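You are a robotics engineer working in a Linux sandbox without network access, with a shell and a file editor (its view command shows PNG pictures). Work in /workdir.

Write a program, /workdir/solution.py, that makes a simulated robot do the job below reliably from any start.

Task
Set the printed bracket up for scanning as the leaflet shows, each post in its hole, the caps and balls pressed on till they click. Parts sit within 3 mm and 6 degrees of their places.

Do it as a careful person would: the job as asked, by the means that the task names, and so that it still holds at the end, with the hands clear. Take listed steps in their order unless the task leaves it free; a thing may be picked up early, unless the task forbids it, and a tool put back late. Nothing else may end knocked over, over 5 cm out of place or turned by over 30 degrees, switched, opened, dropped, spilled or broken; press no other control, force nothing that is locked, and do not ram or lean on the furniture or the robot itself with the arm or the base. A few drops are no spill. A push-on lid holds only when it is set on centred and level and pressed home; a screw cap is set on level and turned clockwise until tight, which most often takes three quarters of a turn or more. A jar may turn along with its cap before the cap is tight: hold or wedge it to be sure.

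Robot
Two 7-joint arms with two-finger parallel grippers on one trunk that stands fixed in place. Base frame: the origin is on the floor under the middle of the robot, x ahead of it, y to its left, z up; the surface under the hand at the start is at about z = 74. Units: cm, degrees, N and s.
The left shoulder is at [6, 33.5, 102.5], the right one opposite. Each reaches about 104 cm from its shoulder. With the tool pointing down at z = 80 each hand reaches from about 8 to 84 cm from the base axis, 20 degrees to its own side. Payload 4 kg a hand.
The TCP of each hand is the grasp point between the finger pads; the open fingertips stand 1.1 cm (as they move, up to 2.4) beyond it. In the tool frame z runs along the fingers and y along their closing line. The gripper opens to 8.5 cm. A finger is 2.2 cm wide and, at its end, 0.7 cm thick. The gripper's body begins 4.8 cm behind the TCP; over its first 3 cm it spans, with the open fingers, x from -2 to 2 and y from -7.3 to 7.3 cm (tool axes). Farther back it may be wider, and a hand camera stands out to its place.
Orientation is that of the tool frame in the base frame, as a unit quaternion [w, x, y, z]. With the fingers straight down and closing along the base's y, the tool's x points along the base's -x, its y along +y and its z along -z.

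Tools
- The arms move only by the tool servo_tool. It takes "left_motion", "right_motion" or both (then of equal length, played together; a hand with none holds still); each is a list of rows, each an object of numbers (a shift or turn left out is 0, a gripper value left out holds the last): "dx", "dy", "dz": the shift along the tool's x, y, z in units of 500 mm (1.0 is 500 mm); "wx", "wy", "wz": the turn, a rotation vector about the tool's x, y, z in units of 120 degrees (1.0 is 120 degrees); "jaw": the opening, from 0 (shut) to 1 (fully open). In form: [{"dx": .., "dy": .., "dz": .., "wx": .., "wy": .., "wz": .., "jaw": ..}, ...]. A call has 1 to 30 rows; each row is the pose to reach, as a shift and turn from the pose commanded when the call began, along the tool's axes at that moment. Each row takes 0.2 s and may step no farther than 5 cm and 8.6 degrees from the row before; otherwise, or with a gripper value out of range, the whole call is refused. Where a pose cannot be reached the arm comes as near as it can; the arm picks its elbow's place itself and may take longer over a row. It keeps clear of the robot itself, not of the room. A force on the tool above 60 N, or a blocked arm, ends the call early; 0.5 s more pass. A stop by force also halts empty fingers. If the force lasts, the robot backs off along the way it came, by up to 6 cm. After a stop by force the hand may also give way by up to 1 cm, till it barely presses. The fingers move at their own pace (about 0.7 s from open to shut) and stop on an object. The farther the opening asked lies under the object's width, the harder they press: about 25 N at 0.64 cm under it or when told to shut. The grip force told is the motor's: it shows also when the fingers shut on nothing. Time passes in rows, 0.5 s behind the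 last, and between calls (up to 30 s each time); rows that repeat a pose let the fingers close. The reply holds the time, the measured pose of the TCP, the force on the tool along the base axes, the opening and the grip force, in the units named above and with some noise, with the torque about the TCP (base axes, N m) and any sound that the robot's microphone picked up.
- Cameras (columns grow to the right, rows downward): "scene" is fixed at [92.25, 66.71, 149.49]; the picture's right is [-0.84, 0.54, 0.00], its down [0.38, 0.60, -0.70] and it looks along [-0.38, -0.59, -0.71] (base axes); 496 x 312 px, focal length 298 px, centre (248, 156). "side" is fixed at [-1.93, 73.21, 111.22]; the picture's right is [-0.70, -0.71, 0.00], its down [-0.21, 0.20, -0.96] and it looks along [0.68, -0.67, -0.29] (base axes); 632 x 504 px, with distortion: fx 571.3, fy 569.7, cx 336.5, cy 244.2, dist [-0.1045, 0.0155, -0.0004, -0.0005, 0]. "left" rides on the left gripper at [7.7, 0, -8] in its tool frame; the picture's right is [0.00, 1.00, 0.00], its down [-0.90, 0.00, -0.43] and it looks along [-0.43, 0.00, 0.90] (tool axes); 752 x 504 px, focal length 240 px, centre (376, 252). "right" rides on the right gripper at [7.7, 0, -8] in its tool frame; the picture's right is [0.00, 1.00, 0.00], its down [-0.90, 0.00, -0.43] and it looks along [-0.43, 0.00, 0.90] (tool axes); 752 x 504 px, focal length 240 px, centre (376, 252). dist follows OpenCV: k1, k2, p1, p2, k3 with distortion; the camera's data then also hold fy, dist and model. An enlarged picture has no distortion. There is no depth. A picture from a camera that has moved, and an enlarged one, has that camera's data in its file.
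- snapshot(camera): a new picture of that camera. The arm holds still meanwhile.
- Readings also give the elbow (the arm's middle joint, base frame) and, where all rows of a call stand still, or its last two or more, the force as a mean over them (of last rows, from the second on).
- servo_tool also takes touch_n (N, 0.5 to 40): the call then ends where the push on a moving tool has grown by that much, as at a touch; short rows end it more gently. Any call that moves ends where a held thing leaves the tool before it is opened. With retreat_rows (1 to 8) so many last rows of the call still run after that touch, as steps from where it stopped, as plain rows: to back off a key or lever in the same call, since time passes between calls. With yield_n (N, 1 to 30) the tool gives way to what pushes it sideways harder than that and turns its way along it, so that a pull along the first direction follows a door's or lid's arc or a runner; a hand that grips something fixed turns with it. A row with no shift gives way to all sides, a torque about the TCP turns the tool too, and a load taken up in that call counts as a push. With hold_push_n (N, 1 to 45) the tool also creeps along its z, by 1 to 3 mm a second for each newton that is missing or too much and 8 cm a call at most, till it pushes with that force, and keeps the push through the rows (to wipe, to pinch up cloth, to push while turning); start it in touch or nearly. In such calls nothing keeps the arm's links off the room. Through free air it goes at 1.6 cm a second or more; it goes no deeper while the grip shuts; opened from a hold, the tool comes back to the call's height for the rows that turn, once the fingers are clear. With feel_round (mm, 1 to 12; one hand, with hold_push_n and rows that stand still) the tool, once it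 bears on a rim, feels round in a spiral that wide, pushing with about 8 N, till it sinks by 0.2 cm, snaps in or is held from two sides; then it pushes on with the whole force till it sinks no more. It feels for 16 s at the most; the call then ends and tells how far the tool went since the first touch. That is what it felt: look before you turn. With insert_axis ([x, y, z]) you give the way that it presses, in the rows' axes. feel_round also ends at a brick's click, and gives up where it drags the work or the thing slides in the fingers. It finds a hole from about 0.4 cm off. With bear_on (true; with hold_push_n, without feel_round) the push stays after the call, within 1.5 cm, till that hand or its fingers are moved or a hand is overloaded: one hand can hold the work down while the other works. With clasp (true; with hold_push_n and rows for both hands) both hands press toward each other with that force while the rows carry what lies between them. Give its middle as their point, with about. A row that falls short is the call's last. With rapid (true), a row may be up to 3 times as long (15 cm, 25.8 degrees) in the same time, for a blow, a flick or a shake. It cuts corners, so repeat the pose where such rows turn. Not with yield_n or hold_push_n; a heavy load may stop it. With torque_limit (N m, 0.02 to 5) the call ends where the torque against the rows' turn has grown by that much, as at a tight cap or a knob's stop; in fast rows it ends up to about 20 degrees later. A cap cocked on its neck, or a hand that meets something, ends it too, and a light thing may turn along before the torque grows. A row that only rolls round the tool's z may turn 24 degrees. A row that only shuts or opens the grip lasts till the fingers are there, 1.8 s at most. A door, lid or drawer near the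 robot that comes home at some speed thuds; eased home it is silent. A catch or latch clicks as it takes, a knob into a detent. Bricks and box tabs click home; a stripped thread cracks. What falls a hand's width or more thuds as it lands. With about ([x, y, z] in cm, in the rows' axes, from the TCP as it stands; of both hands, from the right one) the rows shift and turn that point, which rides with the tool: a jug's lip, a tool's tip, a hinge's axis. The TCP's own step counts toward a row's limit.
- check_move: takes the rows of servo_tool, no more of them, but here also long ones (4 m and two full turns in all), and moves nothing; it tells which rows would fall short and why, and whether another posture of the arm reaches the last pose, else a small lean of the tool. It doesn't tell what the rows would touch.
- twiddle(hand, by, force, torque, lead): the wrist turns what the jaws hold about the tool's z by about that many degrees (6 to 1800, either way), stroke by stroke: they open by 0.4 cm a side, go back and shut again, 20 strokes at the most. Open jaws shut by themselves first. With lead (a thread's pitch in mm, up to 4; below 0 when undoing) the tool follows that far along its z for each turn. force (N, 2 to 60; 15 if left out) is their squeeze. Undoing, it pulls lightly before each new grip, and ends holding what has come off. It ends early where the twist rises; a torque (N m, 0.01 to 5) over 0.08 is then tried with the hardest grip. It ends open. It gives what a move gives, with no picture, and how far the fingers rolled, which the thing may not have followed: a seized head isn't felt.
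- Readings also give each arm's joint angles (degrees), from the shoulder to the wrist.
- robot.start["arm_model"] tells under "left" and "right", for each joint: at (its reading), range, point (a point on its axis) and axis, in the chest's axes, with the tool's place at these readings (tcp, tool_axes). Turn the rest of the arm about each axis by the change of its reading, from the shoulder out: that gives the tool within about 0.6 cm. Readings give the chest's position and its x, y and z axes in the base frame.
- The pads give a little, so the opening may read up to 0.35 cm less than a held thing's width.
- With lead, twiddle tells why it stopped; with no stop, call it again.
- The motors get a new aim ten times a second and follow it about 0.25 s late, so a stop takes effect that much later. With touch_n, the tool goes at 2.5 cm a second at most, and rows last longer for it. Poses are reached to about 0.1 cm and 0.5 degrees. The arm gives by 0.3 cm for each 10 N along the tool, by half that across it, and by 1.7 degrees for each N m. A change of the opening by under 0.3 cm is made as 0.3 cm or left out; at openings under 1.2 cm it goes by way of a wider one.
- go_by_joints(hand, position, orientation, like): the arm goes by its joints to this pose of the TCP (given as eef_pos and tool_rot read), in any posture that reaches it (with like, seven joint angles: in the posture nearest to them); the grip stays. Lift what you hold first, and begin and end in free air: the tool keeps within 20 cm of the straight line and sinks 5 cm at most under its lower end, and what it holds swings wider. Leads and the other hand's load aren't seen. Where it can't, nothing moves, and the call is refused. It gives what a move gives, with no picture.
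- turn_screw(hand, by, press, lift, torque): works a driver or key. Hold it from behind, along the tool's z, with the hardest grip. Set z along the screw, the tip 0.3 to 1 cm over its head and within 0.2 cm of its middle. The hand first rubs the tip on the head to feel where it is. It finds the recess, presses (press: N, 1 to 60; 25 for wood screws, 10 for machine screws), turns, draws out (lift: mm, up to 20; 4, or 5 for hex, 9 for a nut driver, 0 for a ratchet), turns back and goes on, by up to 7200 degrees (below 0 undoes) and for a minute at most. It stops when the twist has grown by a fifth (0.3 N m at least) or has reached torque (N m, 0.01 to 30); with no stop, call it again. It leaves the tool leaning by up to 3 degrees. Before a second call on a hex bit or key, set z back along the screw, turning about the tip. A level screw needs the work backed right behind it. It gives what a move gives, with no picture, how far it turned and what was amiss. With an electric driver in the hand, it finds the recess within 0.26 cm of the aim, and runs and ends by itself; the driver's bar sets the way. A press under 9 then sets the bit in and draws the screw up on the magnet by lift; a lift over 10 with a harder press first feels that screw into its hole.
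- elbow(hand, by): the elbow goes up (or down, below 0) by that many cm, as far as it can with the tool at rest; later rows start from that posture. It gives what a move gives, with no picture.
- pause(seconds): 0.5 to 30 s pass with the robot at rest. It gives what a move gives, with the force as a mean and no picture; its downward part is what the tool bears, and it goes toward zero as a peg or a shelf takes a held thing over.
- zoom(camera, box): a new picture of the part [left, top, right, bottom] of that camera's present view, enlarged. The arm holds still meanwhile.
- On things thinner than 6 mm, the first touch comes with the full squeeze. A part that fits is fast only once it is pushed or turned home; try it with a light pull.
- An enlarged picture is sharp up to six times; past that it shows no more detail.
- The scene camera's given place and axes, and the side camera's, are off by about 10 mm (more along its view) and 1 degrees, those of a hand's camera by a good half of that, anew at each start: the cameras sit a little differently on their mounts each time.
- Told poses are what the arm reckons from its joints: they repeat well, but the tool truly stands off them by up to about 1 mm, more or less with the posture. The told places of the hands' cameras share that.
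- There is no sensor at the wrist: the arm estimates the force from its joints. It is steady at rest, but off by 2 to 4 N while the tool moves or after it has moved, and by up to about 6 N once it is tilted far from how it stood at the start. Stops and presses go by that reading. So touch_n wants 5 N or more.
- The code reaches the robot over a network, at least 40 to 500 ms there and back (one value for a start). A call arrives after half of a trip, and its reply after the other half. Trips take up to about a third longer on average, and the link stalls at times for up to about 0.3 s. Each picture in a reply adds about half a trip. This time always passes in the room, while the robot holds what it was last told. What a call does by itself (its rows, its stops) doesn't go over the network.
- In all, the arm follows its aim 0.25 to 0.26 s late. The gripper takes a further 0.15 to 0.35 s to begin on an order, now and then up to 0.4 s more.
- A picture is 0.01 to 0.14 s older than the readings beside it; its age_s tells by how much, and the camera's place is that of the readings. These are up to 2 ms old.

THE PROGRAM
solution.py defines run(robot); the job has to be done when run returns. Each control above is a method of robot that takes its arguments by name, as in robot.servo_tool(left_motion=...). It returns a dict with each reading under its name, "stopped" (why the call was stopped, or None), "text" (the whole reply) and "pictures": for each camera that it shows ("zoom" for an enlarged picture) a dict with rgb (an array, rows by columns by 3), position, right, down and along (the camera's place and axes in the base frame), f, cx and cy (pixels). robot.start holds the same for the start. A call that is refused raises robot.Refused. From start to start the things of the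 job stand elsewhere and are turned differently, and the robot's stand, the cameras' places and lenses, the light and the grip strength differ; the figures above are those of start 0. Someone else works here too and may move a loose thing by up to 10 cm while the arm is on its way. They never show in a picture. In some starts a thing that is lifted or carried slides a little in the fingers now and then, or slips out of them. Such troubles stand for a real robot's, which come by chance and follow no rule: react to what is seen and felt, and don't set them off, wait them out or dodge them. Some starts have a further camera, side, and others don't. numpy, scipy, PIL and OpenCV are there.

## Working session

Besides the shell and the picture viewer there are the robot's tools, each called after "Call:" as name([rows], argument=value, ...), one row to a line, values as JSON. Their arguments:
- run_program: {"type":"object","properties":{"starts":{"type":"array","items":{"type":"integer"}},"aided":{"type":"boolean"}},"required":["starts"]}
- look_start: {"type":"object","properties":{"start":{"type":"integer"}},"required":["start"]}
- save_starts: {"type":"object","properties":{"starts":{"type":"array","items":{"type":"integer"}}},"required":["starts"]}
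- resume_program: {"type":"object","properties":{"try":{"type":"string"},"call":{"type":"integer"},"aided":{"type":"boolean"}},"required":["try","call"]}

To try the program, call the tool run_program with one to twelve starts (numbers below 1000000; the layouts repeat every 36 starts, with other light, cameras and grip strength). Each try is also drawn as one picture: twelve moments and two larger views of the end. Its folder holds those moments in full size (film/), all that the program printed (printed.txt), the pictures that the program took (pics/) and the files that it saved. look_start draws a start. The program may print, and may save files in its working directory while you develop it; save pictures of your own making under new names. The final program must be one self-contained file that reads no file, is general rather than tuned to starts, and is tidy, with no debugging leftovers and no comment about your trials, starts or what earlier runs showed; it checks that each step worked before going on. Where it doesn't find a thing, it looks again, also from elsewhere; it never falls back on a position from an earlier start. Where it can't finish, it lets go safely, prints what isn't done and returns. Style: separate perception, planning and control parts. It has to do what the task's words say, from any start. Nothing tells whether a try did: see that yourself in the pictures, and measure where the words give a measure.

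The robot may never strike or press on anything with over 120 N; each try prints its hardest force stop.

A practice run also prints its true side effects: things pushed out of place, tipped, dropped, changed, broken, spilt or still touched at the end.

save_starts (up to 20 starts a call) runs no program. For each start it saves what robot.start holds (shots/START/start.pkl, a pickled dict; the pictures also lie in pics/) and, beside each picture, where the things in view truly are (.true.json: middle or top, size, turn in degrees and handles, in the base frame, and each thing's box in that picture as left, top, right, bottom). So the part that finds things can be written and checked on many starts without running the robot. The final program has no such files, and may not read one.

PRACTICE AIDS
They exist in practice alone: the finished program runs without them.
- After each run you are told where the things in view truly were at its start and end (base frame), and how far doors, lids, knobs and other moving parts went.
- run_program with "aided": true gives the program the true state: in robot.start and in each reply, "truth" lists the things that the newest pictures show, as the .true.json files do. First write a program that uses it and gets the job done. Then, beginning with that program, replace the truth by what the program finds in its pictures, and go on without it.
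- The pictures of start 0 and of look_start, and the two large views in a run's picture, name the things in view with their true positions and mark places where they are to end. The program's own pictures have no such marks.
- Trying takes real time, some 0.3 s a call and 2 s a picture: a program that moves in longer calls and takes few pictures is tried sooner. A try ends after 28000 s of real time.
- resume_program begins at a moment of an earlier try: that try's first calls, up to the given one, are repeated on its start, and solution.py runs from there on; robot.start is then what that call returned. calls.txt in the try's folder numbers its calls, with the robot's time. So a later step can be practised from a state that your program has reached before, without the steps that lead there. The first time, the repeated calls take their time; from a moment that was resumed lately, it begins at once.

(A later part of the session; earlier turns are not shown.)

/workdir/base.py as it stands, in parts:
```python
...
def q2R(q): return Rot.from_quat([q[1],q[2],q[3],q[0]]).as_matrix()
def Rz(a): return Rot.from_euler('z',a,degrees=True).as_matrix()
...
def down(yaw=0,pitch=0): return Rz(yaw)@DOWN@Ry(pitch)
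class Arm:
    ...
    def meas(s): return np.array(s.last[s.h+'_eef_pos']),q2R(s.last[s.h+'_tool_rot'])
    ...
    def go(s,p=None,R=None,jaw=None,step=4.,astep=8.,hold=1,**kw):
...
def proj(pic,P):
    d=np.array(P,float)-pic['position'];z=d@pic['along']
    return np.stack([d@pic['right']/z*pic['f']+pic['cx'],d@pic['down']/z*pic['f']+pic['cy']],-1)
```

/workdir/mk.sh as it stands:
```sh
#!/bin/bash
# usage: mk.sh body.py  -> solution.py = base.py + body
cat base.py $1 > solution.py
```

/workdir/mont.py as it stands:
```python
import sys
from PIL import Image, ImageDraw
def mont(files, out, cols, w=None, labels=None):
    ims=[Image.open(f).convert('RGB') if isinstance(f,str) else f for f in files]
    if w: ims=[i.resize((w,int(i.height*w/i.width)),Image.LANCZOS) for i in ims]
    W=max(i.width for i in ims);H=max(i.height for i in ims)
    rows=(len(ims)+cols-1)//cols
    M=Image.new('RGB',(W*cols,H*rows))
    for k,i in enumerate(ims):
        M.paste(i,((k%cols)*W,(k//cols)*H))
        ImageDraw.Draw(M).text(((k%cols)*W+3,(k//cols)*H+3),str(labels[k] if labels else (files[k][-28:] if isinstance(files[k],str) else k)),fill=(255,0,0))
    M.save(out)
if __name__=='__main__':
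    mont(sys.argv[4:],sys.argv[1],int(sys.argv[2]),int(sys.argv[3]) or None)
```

View /workdir/v/a.png

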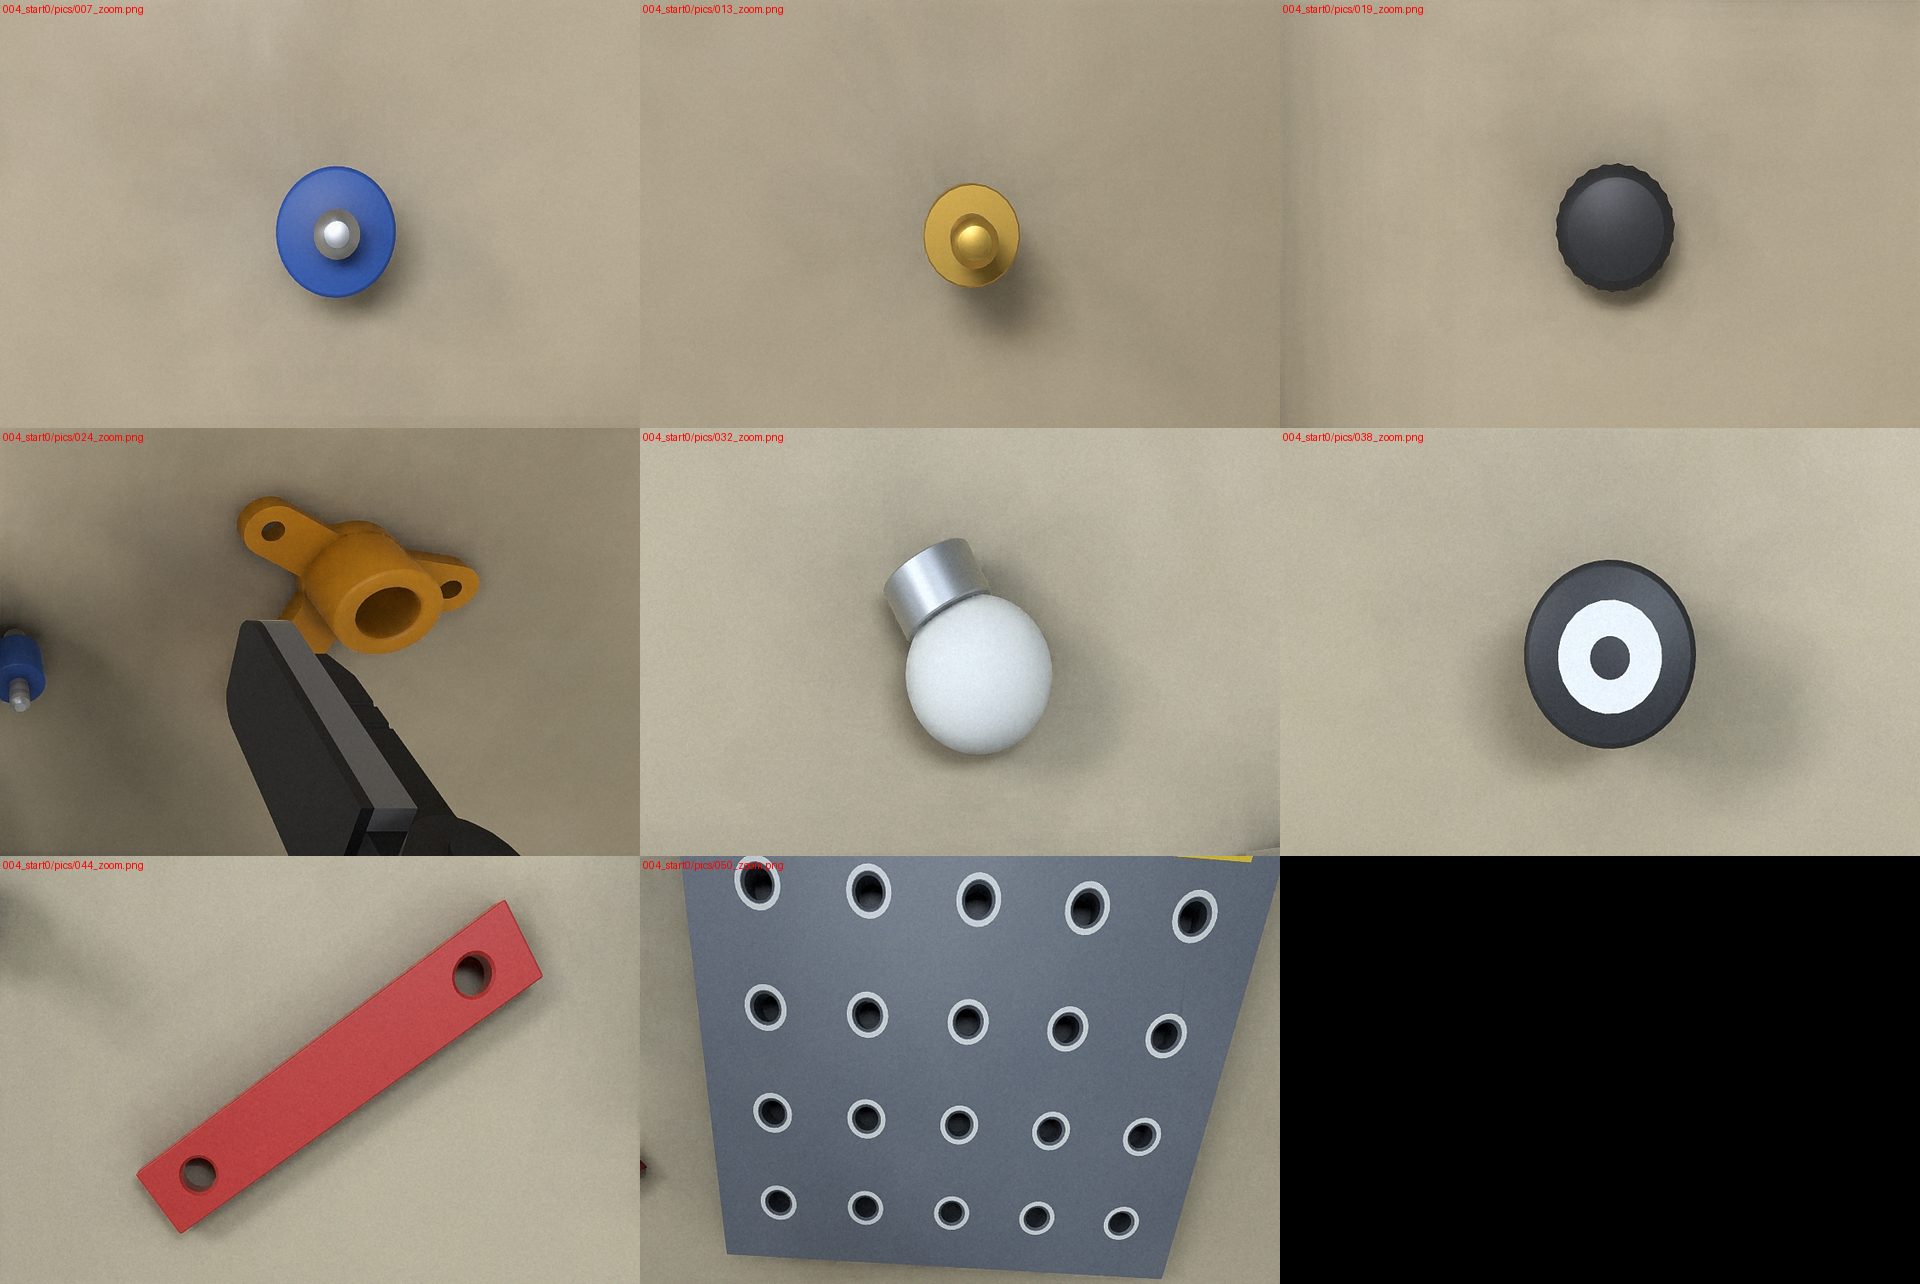

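View /workdir/v/b.png

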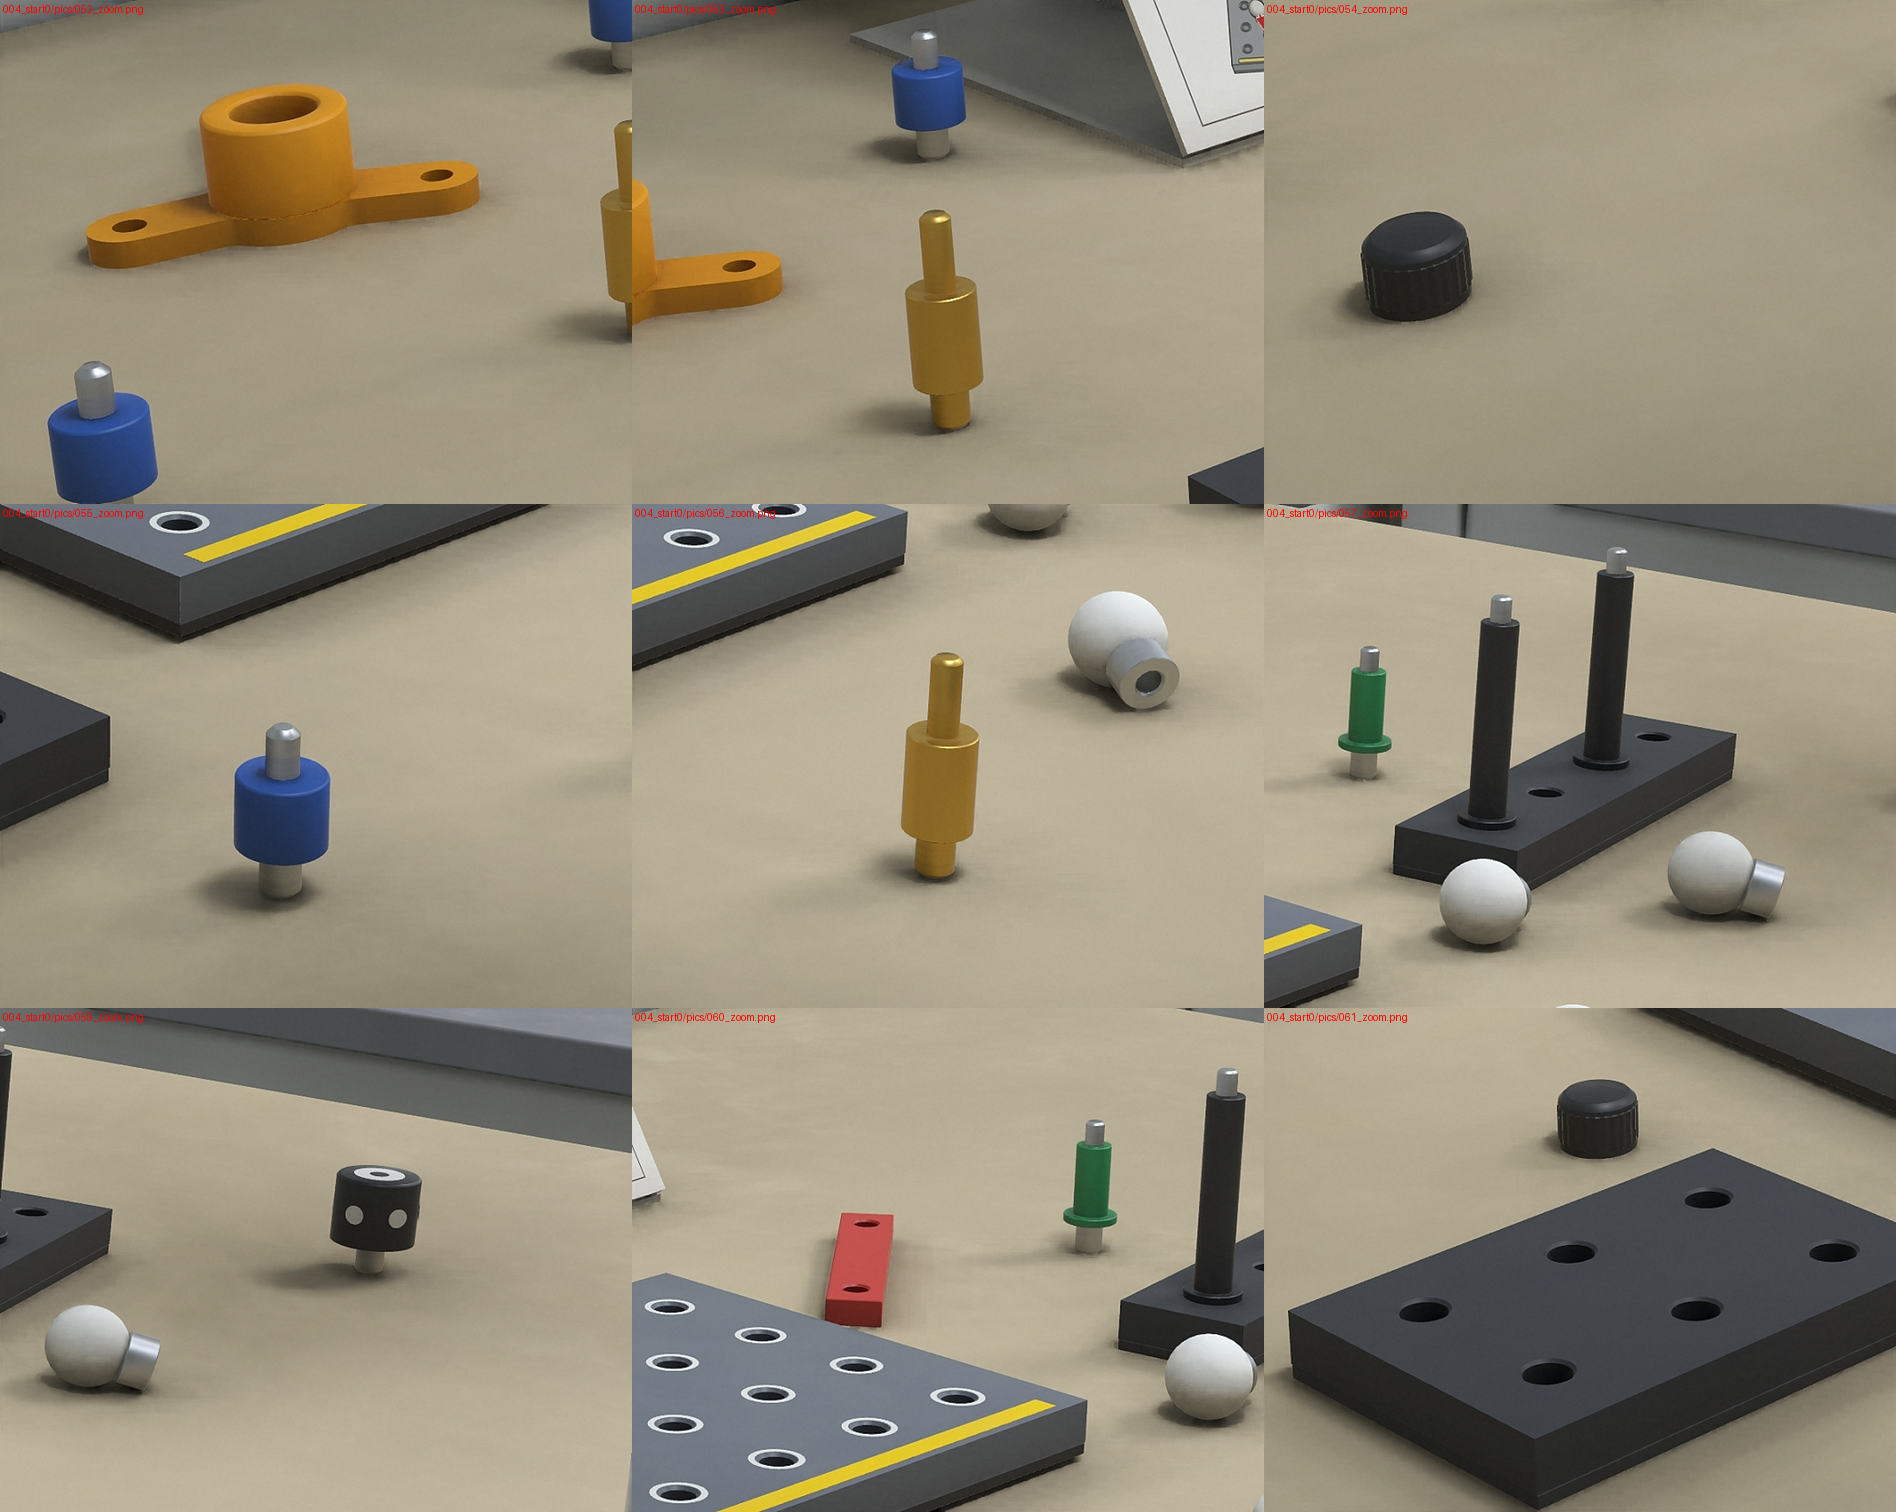

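```bash
cd /workdir; cat > e2.py <<'E'
def run(robot):
    L=Arm(robot,'left');R=Arm(robot,'right')
    log=[]
    def shot(A,P,size,tag,wide=True):
        r=robot.snapshot(camera=A.h);pic=r['pictures'][A.h]
        u,v=proj(pic,P);s=size/np.linalg.norm(P-pic['position'])*240
        z=robot.zoom(camera=A.h,box=[float(max(0,u-1.5*s)),float(max(0,v-s)),float(min(752,u+1.5*s)),float(min(504,v+s))])
        log.append((tag,A.h,r,z))
    def view(A,P,yaw,pitch,dist,size,tag,off=15):
        Rt=down(yaw,pitch);P=np.array(P,float)
        dirn=Rt@np.array([-np.sin(np.radians(off)),0,np.cos(np.radians(off))])
        p=P-dirn*dist-Rt@np.array([7.7,0,-8])
        s=0
        r=A.go(p,Rt,hold=2)
        print(tag,A.h,yaw,pitch,'err',(A.meas()[0]-p).round(2),r[A.h+'_joint angles'],r['stopped'],[v for k,v in r.items() if 'allow' in k])
        shot(A,P,size,tag)
    C=[62.9,-1.2,76]
    R.go([40,-40,102])
    L.go([50,20,100])
    for yaw,pitch in [(0,0),(-45,0),(0,0),(45,0),(90,0),(135,0),(180,0),(150,-20),(90,20),(90,-20),(45,0),(0,20),(0,-15)]:
        view(L,C,yaw,pitch,28,12,'cal')
    L.go([45,35,102],down(0))
    R.go([50,-20,100])
    for yaw,pitch in [(0,0),(45,0),(0,0),(-45,0),(-90,0),(-45,0),(0,0),(45,0),(90,0),(135,0),(180,0),(200,-20),(90,20),(90,-20),(45,0),(0,20),(0,-15)]:
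        view(R,C,yaw,pitch,28,12,'cal')
    pickle.dump(log,open('log.pkl','wb'))
E
./mk.sh e2.py
```

```text
(no output)
```

Call:
run_program(starts=[0])

```text
start 0: the program ran to its end; ended at 92 s after 94 calls; force stops 0; side effects: none; picture: runs/005_start0/film.png
truly, at the start (base frame, cm): hole plate middle [62.9, -1.2, 75.0], turned -94.0 degrees; rest post middle [68.7, 47.0, 76.1], turned -120.0 degrees; rest post middle [87.3, 21.6, 76.1], turned -54.0 degrees; rest post middle [43.1, 19.5, 76.1], turned 137.0 degrees; clamp post middle [39.9, 6.3, 76.9], turned 137.0 degrees; clamp post middle [69.2, 32.3, 76.9], turned 14.0 degrees; printed bracket middle [86.6, 34.3, 75.7], turned -109.0 degrees; clamp strap middle [69.8, -22.2, 74.5], turned 125.0 degrees; long stem middle [56.3, -24.4, 79.2], turned -84.0 degrees; long stem middle [57.2, -33.5, 79.2], turned -84.0 degrees; short stem middle [65.9, -31.2, 76.5], turned -167.0 degrees; target drum middle [47.4, -45.3, 75.9], turned -125.0 degrees; clamp cap middle [64.8, 17.3, 74.8], turned -154.0 degrees; clamp cap middle [59.1, 45.1, 74.8], turned -146.0 degrees; reference ball middle [48.2, -26.0, 75.3], turned -151.0 degrees; reference ball middle [52.5, -18.4, 75.3], turned -79.0 degrees
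truly, at the end (base frame, cm): hole plate middle [62.9, -1.2, 75.0], turned -94.0 degrees; rest post middle [68.7, 47.0, 76.1], turned -120.0 degrees; rest post middle [87.3, 21.6, 76.1], turned -54.0 degrees; rest post middle [43.1, 19.5, 76.1], turned 137.0 degrees; clamp post middle [39.9, 6.3, 76.9], turned 137.0 degrees; clamp post middle [69.2, 32.3, 76.9], turned 14.0 degrees; printed bracket middle [86.6, 34.3, 75.7], turned -109.0 degrees; clamp strap middle [69.8, -22.2, 74.5], turned 125.0 degrees; long stem middle [56.3, -24.4, 79.2], turned -84.0 degrees; long stem middle [57.2, -33.5, 79.2], turned -84.0 degrees; short stem middle [65.9, -31.2, 76.5], turned -167.0 degrees; target drum middle [47.4, -45.3, 75.9], turned -125.0 degrees; clamp cap middle [64.8, 17.3, 74.8], turned -154.0 degrees; clamp cap middle [59.1, 45.1, 74.8], turned -146.0 degrees; reference ball middle [48.2, -26.0, 75.3], turned -151.0 degrees; reference ball middle [52.5, -18.4, 75.3], turned -79.0 degrees
4.4, 66.7, 101.4, -50.7] None [[220.0, -130.0]]
cal left 150 -20 err [-4.57  2.29  0.67] [29.4, 72.0, -72.8, 4.5, 70.0, 110.8, -27.4] None [[200.0, -140.0]]
cal left 90 20 err [-7.63 -0.54 -1.72] [-18.8, 69.3, -96.4, 105.8, 91.7, 70.3, -22.8] None [[190.0, -150.0]]
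cal left 90 -20 err [-2.76  0.48 -0.19] [40.8, 73.0, -69.6, 9.6, 85.1, 111.3, 19.9] None [[150.0, -190.0]]
cal left 45 0 err [-5.52  0.18 -0.85] [5.2, 65.3, -88.1, 73.8, 81.2, 91.0, 33.0] None [[140.0, -210.0]]
cal left 0 20 err [-5.75  2.78  0.81] [8.0, 73.4, -97.1, 38.6, 76.8, 102.6, 107.6] None [[60.0, -290.0]]
cal left 0 -15 err [-4.65 -1.71 -1.94] [12.9, 65.1, -84.7, 86.8, 93.1, 95.4, 58.5] None [[110.0, -230.0]]
cal right 0 0 err [-0.04 -0.02 -0.06] [17.7, 59.4, -44.2, 36.7, 36.9, 92.3, 137.6] None [[330.0, -40.0]]
cal right 45 0 err [ 0.02  0.03 -0.03] [14.4, 66.9, -75.4, 35.5, 64.7, 100.8, 175.6] None [[360.0, 0.0]]
cal right 0 0 err [-0.   -0.04 -0.05] [14.2, 65.7, -71.3, 36.0, 61.1, 99.4, 131.7] None [[320.0, -40.0]]
cal right -45 0 err [-0.    0.01 -0.01] [13.8, 64.2, -67.1, 37.5, 56.9, 97.6, 86.9] None [[270.0, -90.0]]
cal right -90 0 err [ 0.04  0.03 -0.01] [14.1, 62.7, -62.3, 38.3, 52.3, 96.2, 42.4] None [[230.0, -130.0]]
cal right -45 0 err [ 0.02 -0.04 -0.05] [13.6, 64.3, -67.5, 37.8, 57.2, 97.5, 86.6] None [[270.0, -90.0]]
cal right 0 0 err [ 0.01 -0.01  0.01] [14.2, 65.8, -71.6, 35.8, 61.3, 99.5, 131.4] None [[320.0, -40.0]]
cal right 45 0 err [ 0.05 -0.03 -0.05] [14.2, 67.0, -75.9, 35.8, 65.0, 100.8, 175.3] None [[360.0, 0.0]]
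cal right 90 0 err [ 0.37 -0.14 -0.01] [14.0, 70.7, -89.7, 35.6, 78.0, 105.5, 175.5] None [[360.0, 0.0]]
cal right 135 0 err [ 0.59  0.02 -0.05] [14.5, 74.0, -102.1, 36.3, 90.1, 109.9, 175.1] None [[350.0, 0.0]]
cal right 180 0 err [ 0.69  0.26 -0.01] [14.6, 75.0, -105.7, 36.7, 93.5, 111.3, 175.4] None [[350.0, 0.0]]
cal right 200 -20 err [-7.44 -6.25  0.17] [-4.7, 82.5, -117.6, 70.8, 92.3, 103.5, 175.5] None [[350.0, 0.0]]
cal right 90 20 err [  3.63 -10.88  -0.08] [19.8, 74.1, -92.9, 3.0, 81.0, 112.4, 134.9] None [[310.0, -40.0]]
cal right 90 -20 err [-8.59  6.37 -1.85] [7.8, 64.9, -86.0, 90.1, 91.7, 95.3, 64.6] None [[240.0, -110.0]]
cal right 45 0 err [-3.16 -2.41 -1.01] [2.3, 68.2, -91.0, 65.3, 78.4, 96.2, 47.5] None [[230.0, -120.0]]
cal right 0 20 err [-12.05  -8.32  -1.42] [-23.4, 71.4, -98.3, 95.4, 79.7, 73.3, -2.7] None [[270.0, -180.0]]
cal right 0 -15 err [ 2.98  2.51 -0.78] [26.3, 69.9, -74.3, 28.8, 78.5, 109.2, 18.6] None [[190.0, -150.0]]
```

```bash
cd /workdir; ls runs/*/ | tail -12
```

```text
pics
printed.txt
solution.py

runs/005_start0/:
calls.txt
film
film.png
log.pkl
pics
printed.txt
solution.py
```

```bash
cd /workdir; head -8 runs/005_start0/printed.txt; python3 - <<'E'
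import pickle,numpy as np
from base import *
from PIL import Image
from mont import mont
log=pickle.load(open('runs/005_start0/log.pkl','rb'))
for tag,h,r,z in log:
    p=r['pictures'][h];zz=z['pictures']['zoom']
    R=q2R(r[h+'_tool_rot']);C=np.stack([p['right'],p['down'],p['along']],1)
    print(h,(R.T@(p['position']-r[h+'_eef_pos'])).round(2),Rot.from_matrix(R.T@C).as_euler('zyx',degrees=True).round(2),zz['f'],zz['cx'],zz['cy'],zz['position']-p['position'], r[h+'_ft_force'])
print(log[0][2]['text']);print(log[0][3]['text'])
mont([Image.fromarray(z['pictures']['zoom']['rgb']) for _,_,_,z in log],'v/a.png',6,300)
E
```

```text
cal left 0 0 err [-0.03 -0.03  0.02] [25.9, 58.4, -20.4, 31.1, 17.3, 92.0, 143.6] None [[30.0, -330.0]]
cal left -45 0 err [-0.01 -0.03  0.03] [18.9, 71.1, -89.0, 29.0, 79.6, 106.2, 175.9] None [[0.0, -350.0]]
cal left 0 0 err [-0.   -0.05 -0.02] [18.4, 70.4, -86.5, 29.8, 77.2, 105.3, 130.8] None [[40.0, -310.0]]
cal left 45 0 err [-0.04 -0.03  0.03] [17.6, 69.8, -84.3, 31.1, 74.6, 104.6, 85.4] None [[90.0, -260.0]]
cal left 90 0 err [-0.01 -0.03  0.01] [16.8, 69.5, -84.1, 33.0, 73.9, 104.1, 39.5] None [[130.0, -220.0]]
cal left 135 0 err [ 0.06 -0.04  0.03] [16.4, 68.4, -80.8, 34.2, 70.2, 102.6, -6.2] None [[180.0, -170.0]]
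cal left 180 0 err [-0.04 -0.08  0.03] [16.8, 67.5, -77.0, 34.4, 66.7, 101.4, -50.7] None [[220.0, -130.0]]
cal left 150 -20 err [-4.57  2.29  0.67] [29.4, 72.0, -72.8, 4.5, 70.0, 110.8, -27.4] None [[200.0, -140.0]]Traceback (most recent call last):
  File "<stdin>", line 8, in <module>
KeyError: 'left_tool_rot'
```

View /workdir/v/a.png

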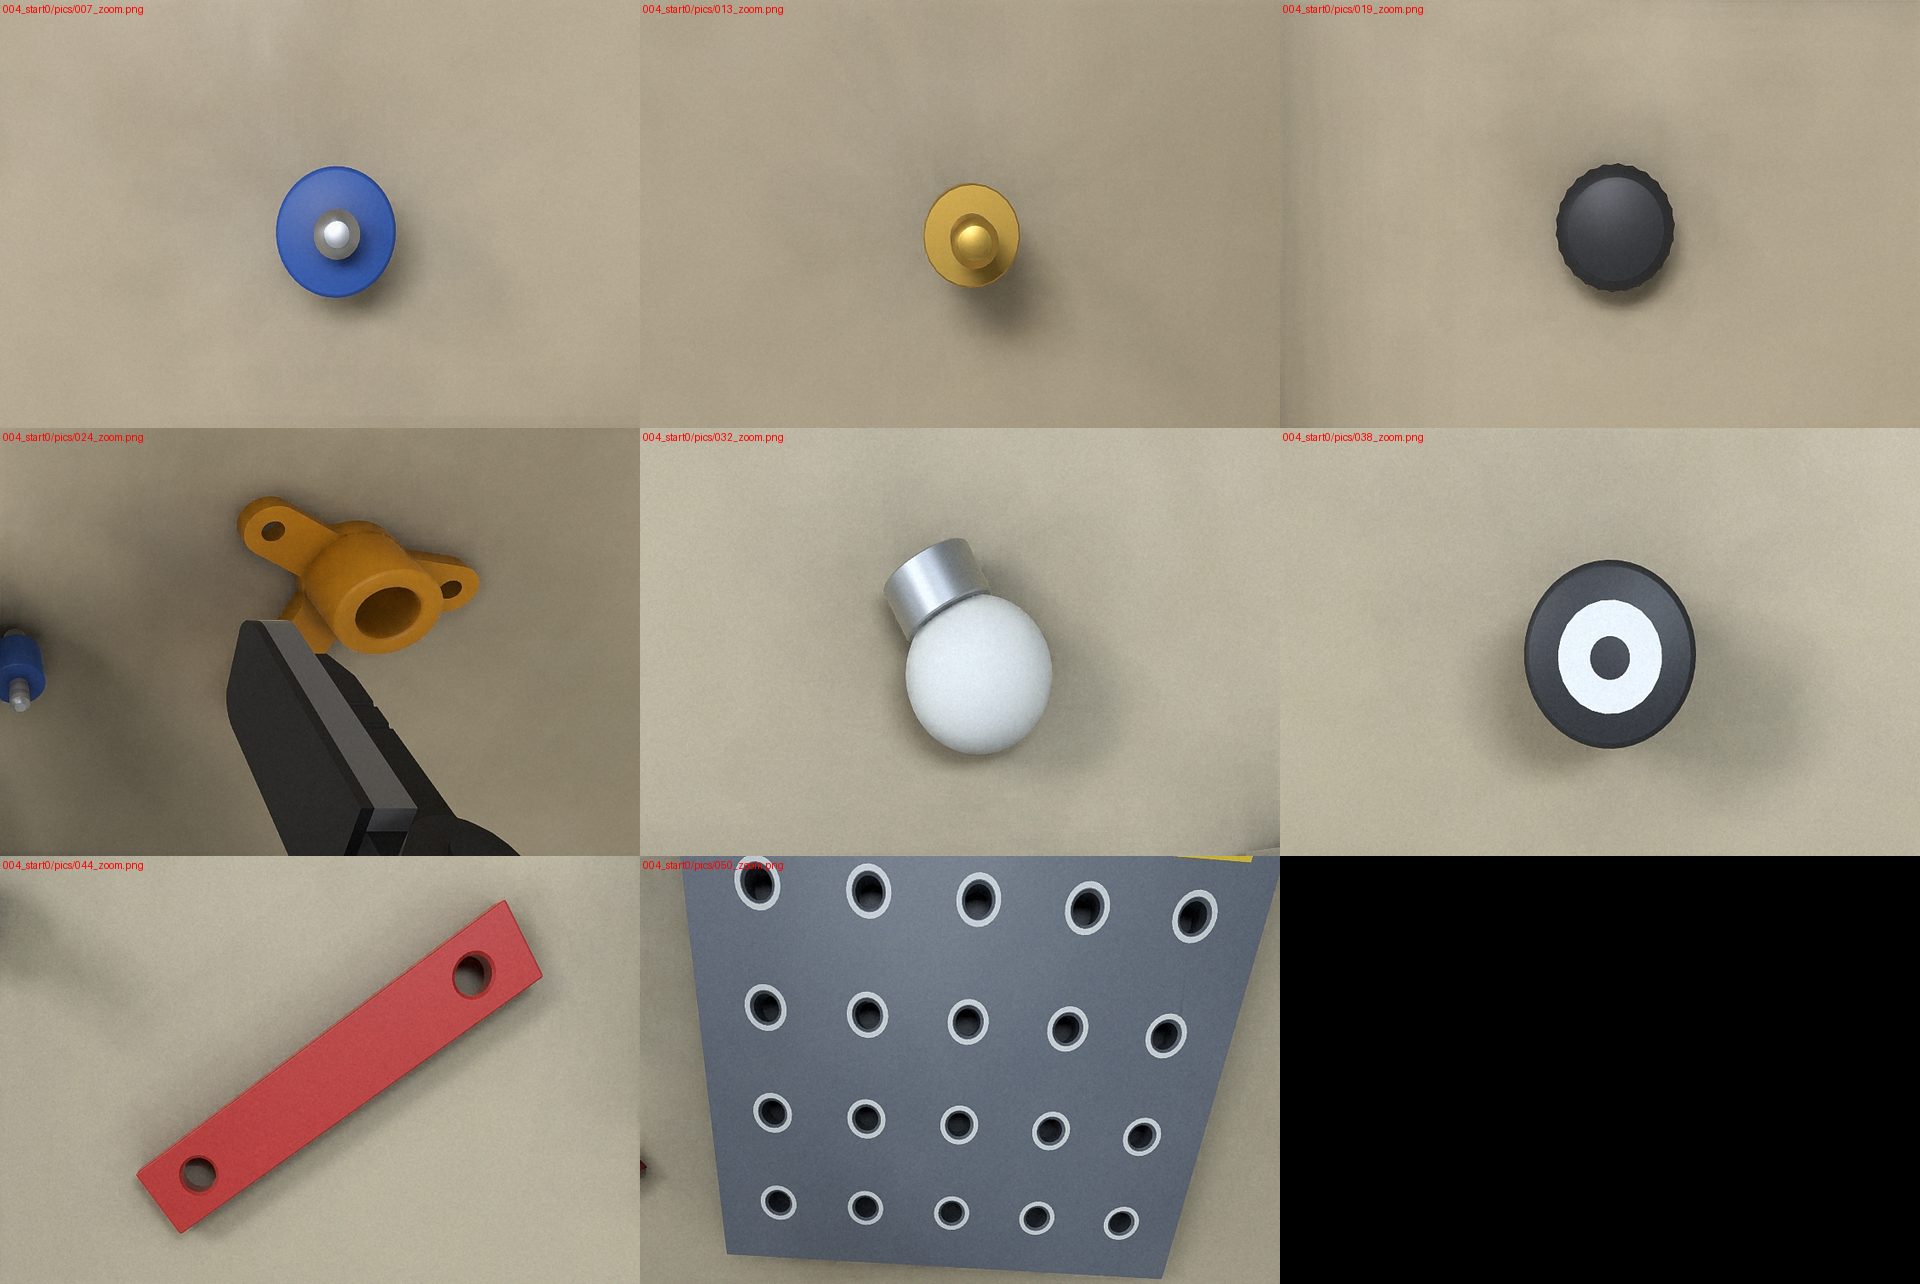

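```bash
cd /workdir; python3 - <<'E'
import pickle,numpy as np
from base import *
from PIL import Image
from mont import mont
log=pickle.load(open('runs/005_start0/log.pkl','rb'))
for tag,h,r,z in log[:6]:
    p=r['pictures'][h];zz=z['pictures']['zoom']
    print(h,zz['f'],zz['cx'],zz['cy'],zz['position']-p['position'],zz['along']-p['along'],zz['right']-p['right'],p['age_s'],zz['age_s'])
print(log[0][2].keys(),log[0][2]['text']);print(log[0][3]['text'])
mont([Image.fromarray(z['pictures']['zoom']['rgb']) for _,_,_,z in log],'v/a.png',6,300)
E
```

```text
left 585.6 376.4 359.2 [-0.01  0.    0.  ] [-0.  0. -0.] [0. 0. 0.] 0.094 0.11
left 586.2 376.0 357.9 [0.   0.   0.01] [ 0. -0.  0.] [0. 0. 0.] 0.105 0.111
left 585.0 377.7 359.3 [0.   0.   0.01] [ 0. -0.  0.] [0. 0. 0.] 0.111 0.094
left 584.8 378.6 359.4 [-0.01  0.   -0.02] [ 0. -0. -0.] [0. 0. 0.] 0.108 0.114
left 584.5 377.6 361.9 [ 0.    0.   -0.01] [0. 0. 0.] [0. 0. 0.] 0.118 0.12
left 585.2 376.9 359.7 [ 0.   -0.01  0.  ] [0. 0. 0.] [-0.  0.  0.] 0.101 0.094
dict_keys(['stopped', 'text', 'taken', 'pictures']) taken
2.44 times; it has an f, cx and cy of its own
```

View /workdir/v/a.png

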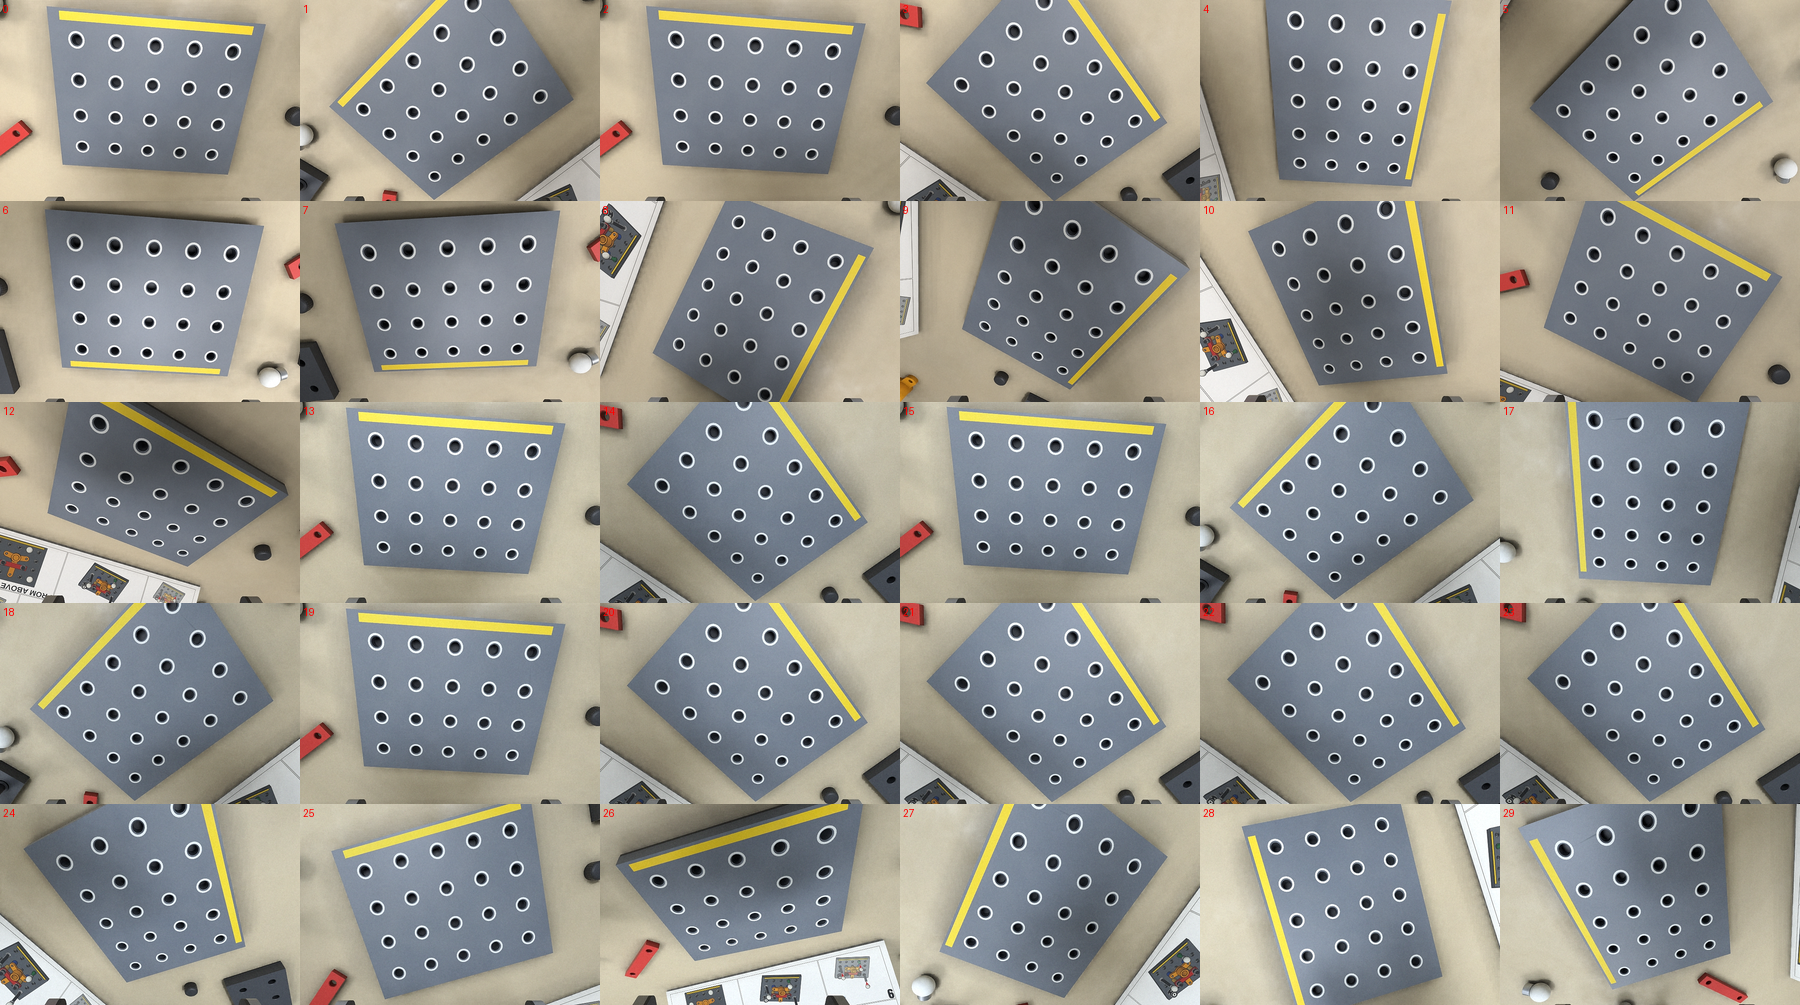

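```bash
cd /workdir; cat > c1.py <<'E'
import pickle,numpy as np,cv2,sys
from base import *
from scipy.optimize import least_squares
from scipy.ndimage import map_coordinates
log=pickle.load(open('runs/005_start0/log.pkl','rb'))
H=np.array([(x,y,0) for y in (-6,-2,2,6) for x in (-8,-4,0,4,8)],float)
def camT(p):
    T=np.eye(4);M=np.stack([p['right'],p['down'],p['along']],1);U,_,V=np.linalg.svd(M);T[:3,:3]=U@V;T[:3,3]=p['position'];return T
def se3(x):
    T=np.eye(4);T[:3,:3]=Rot.from_rotvec(x[3:6]).as_matrix();T[:3,3]=x[:3];return T
def pr(p,T,P):
    c=(P-T[:3,3])@T[:3,:3];return c[...,:2]/c[...,2:]*p['f']+[p['cx'],p['cy']]
P0=np.eye(4);P0[:3,:3]=Rz(-94);P0[:3,3]=[62.9,-1.2,76]
def tf(T,P): return P@T[:3,:3].T+T[:3,3]
def rings(p,T):
    g=cv2.cvtColor(p['rgb'],cv2.COLOR_RGB2GRAY).astype('f4');out=[]
    for i,h in enumerate(H):
        k=.025;a=np.arange(-90,91)*k
        X,Y=np.meshgrid(a,a);W=tf(P0,np.stack([X+h[0],Y+h[1],0*X],-1));uv=pr(p,T,W)-.5
        patch=cv2.remap(g,uv[...,0].astype('f4'),uv[...,1].astype('f4'),cv2.INTER_CUBIC)
        b=np.arange(-42,43)*k;r=np.hypot(*np.meshgrid(b,b));t=np.where(r<.5,0,np.where(r<.66,.4,np.where(r<.86,1,.45))).astype('f4')
        m=cv2.matchTemplate(patch,t,cv2.TM_CCOEFF_NORMED);_,s,_,l=cv2.minMaxLoc(m)
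        if s<.7: continue
        c=(np.array(l)-48)*k
        for it in range(2):
            th=np.linspace(0,2*np.pi,48,endpoint=False);rr=np.arange(.72,1.05,.01)
            Q=np.stack([c[0]+h[0]+np.outer(np.cos(th),rr),c[1]+h[1]+np.outer(np.sin(th),rr),0*np.outer(th,rr)],-1)
            uv=pr(p,T,tf(P0,Q))-.5
            if uv.min()<1 or uv[...,0].max()>750 or uv[...,1].max()>502: s=0;break
            v=map_coordinates(g,[uv[...,1],uv[...,0]],order=1);d=-np.diff(v,axis=1);d=np.maximum(d-.4*d.max(1,keepdims=True),0)
            e=(d*(rr[1:]-.005)).sum(1)/d.sum(1)
            A=np.stack([np.cos(th),np.sin(th),th*0+1],1);x=np.linalg.lstsq(A,e,rcond=None)[0];c=c+x[:2]
        if s and np.std(e-A@x)<.03: out.append((i,pr(p,T,tf(P0,np.array([c[0]+h[0],c[1]+h[1],0]))),x[2]))
    return out
if __name__=='__main__':
  for hand in ('left','right'):
    obs=[]
    for tag,h,r,z in log:
        if h!=hand: continue
        for p in (r['pictures'][h],z['pictures']['zoom']):
            T=camT(p);o=rings(p,T)
            obs.append((p,T,H[[a[0] for a in o]],np.array([a[1] for a in o])))
    print('ring r',np.mean([a[2] for a in o]))
    def res(x,ob,split=False):
        D=se3(x[:6]);Pl=P0@se3(x[6:12]);o=[(pr(dict(p,f=p['f']*(1+x[12])),T@D,tf(Pl,h))-uv)*240/p['f'] for p,T,h,uv in ob]
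        return o if split else np.concatenate(o).ravel()
    for ob,n in ((obs[::2],'wide'),(obs[1::2],'zoom')):
        s=least_squares(res,np.zeros(13),args=(ob,));x=s.x
        print(hand,n,'cam',x[:3],np.degrees(x[3:6]),'plate',(P0@se3(x[6:12]))[:3,3],np.degrees(x[9:12]),'f',x[12],'rms',np.std(s.fun))
    D=se3(x[:6]);Pl=P0@se3(x[6:12])
    for p,T,h,uv in obs[1::2]:
        s=least_squares(lambda y:(pr(p,T@D,tf(Pl@se3(y),h))-uv).ravel(),np.zeros(6))
        print('   ',len(h),(Pl@se3(s.x))[:3,3]-Pl[:3,3],np.degrees(s.x[3:]),np.std(s.fun).round(3))
E
python3 c1.py
```

```text
ring r 0.8693496982041481
left wide cam [-0.279 -0.504  1.276] [ 0.34   0.467 -0.314] plate [62.823 -1.14  75.886] [-0.072 -0.085  0.504] f 0.00046541186962326423 rms 0.17588124682835002
left zoom cam [-0.289 -0.525  1.239] [ 0.277  0.521 -0.581] plate [62.82  -1.141 75.901] [-0.052 -0.109  0.78 ] f 0.001066177869984367 rms 0.1359508969170757
    20 [-0.012 -0.01   0.03 ] [-0.019  0.094  0.015] 0.035
    19 [0.009 0.024 0.05 ] [0.044 0.095 0.022] 0.03
    20 [-0.024 -0.007  0.05 ] [0.008 0.12  0.005] 0.035
    19 [-0.008 -0.03  -0.003] [-0.055  0.065  0.002] 0.03
    20 [ 0.008 -0.002  0.044] [-0.058  0.054  0.003] 0.04
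    19 [0.01  0.001 0.02 ] [-0.031  0.05  -0.004] 0.032
    20 [0.016 0.012 0.054] [ 0.005  0.026 -0.001] 0.04
    20 [ 0.018 -0.029  0.03 ] [0.022 0.043 0.013] 0.031
    19 [0.01  0.004 0.016] [-0.129 -0.042 -0.022] 0.028
    19 [-0.025  0.002  0.014] [0.044 0.035 0.008] 0.033
    19 [ 0.009 -0.008  0.003] [-0.043  0.006  0.02 ] 0.024
    20 [-0.006 -0.025  0.017] [-0.085  0.117 -0.004] 0.037
    20 [-0.016  0.02  -0.019] [ 0.006 -0.004  0.011] 0.034
ring r 0.8580928164120243
right wide cam [-0.119 -0.696  1.093] [-0.311 -0.121  0.363] plate [62.806 -1.197 75.71 ] [-0.033 -0.069  0.049] f 0.00800093389768371 rms 0.2589761678605468
right zoom cam [-0.107 -0.68   1.06 ] [-0.279 -0.158  0.418] plate [62.807 -1.196 75.715] [-0.07  -0.057 -0.013] f 0.009178916620419083 rms 0.24184881870549282
    20 [-0.103  0.011  0.245] [ 0.033 -0.024 -0.024] 0.029
    19 [-0.068 -0.074  0.236] [-0.015  0.027 -0.022] 0.03
    20 [-0.111  0.025  0.232] [ 0.035 -0.016 -0.012] 0.037
    19 [-0.07   0.095  0.255] [ 0.029 -0.06  -0.021] 0.027
    20 [0.007 0.172 0.23 ] [-0.038 -0.089 -0.021] 0.038
    19 [-0.049  0.078  0.228] [ 0.026 -0.051 -0.019] 0.029
    20 [-0.106  0.007  0.216] [ 0.027 -0.049 -0.003] 0.032
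    19 [-0.08  -0.075  0.211] [0.008 0.042 0.009] 0.034
    19 [-0.056 -0.078  0.227] [-0.014  0.044  0.026] 0.034
    19 [-0.053 -0.07   0.224] [-0.027  0.039  0.034] 0.04
    19 [-0.056 -0.081  0.206] [-0.021  0.032  0.035] 0.037
    19 [-0.098 -0.095  0.159] [-0.198  0.062  0.065] 0.028
    20 [-0.052 -0.015  0.229] [ 0.019 -0.127  0.028] 0.031
    20 [-0.15  -0.016  0.075] [0.024 0.163 0.059] 0.03
    19 [-0.099  0.073  0.178] [-0.049 -0.022  0.015] 0.029
    20 [-0.046  0.031  0.196] [-0.269  0.029  0.029] 0.027
    19 [0.063 0.075 0.17 ] [ 0.091 -0.088  0.015] 0.03
```

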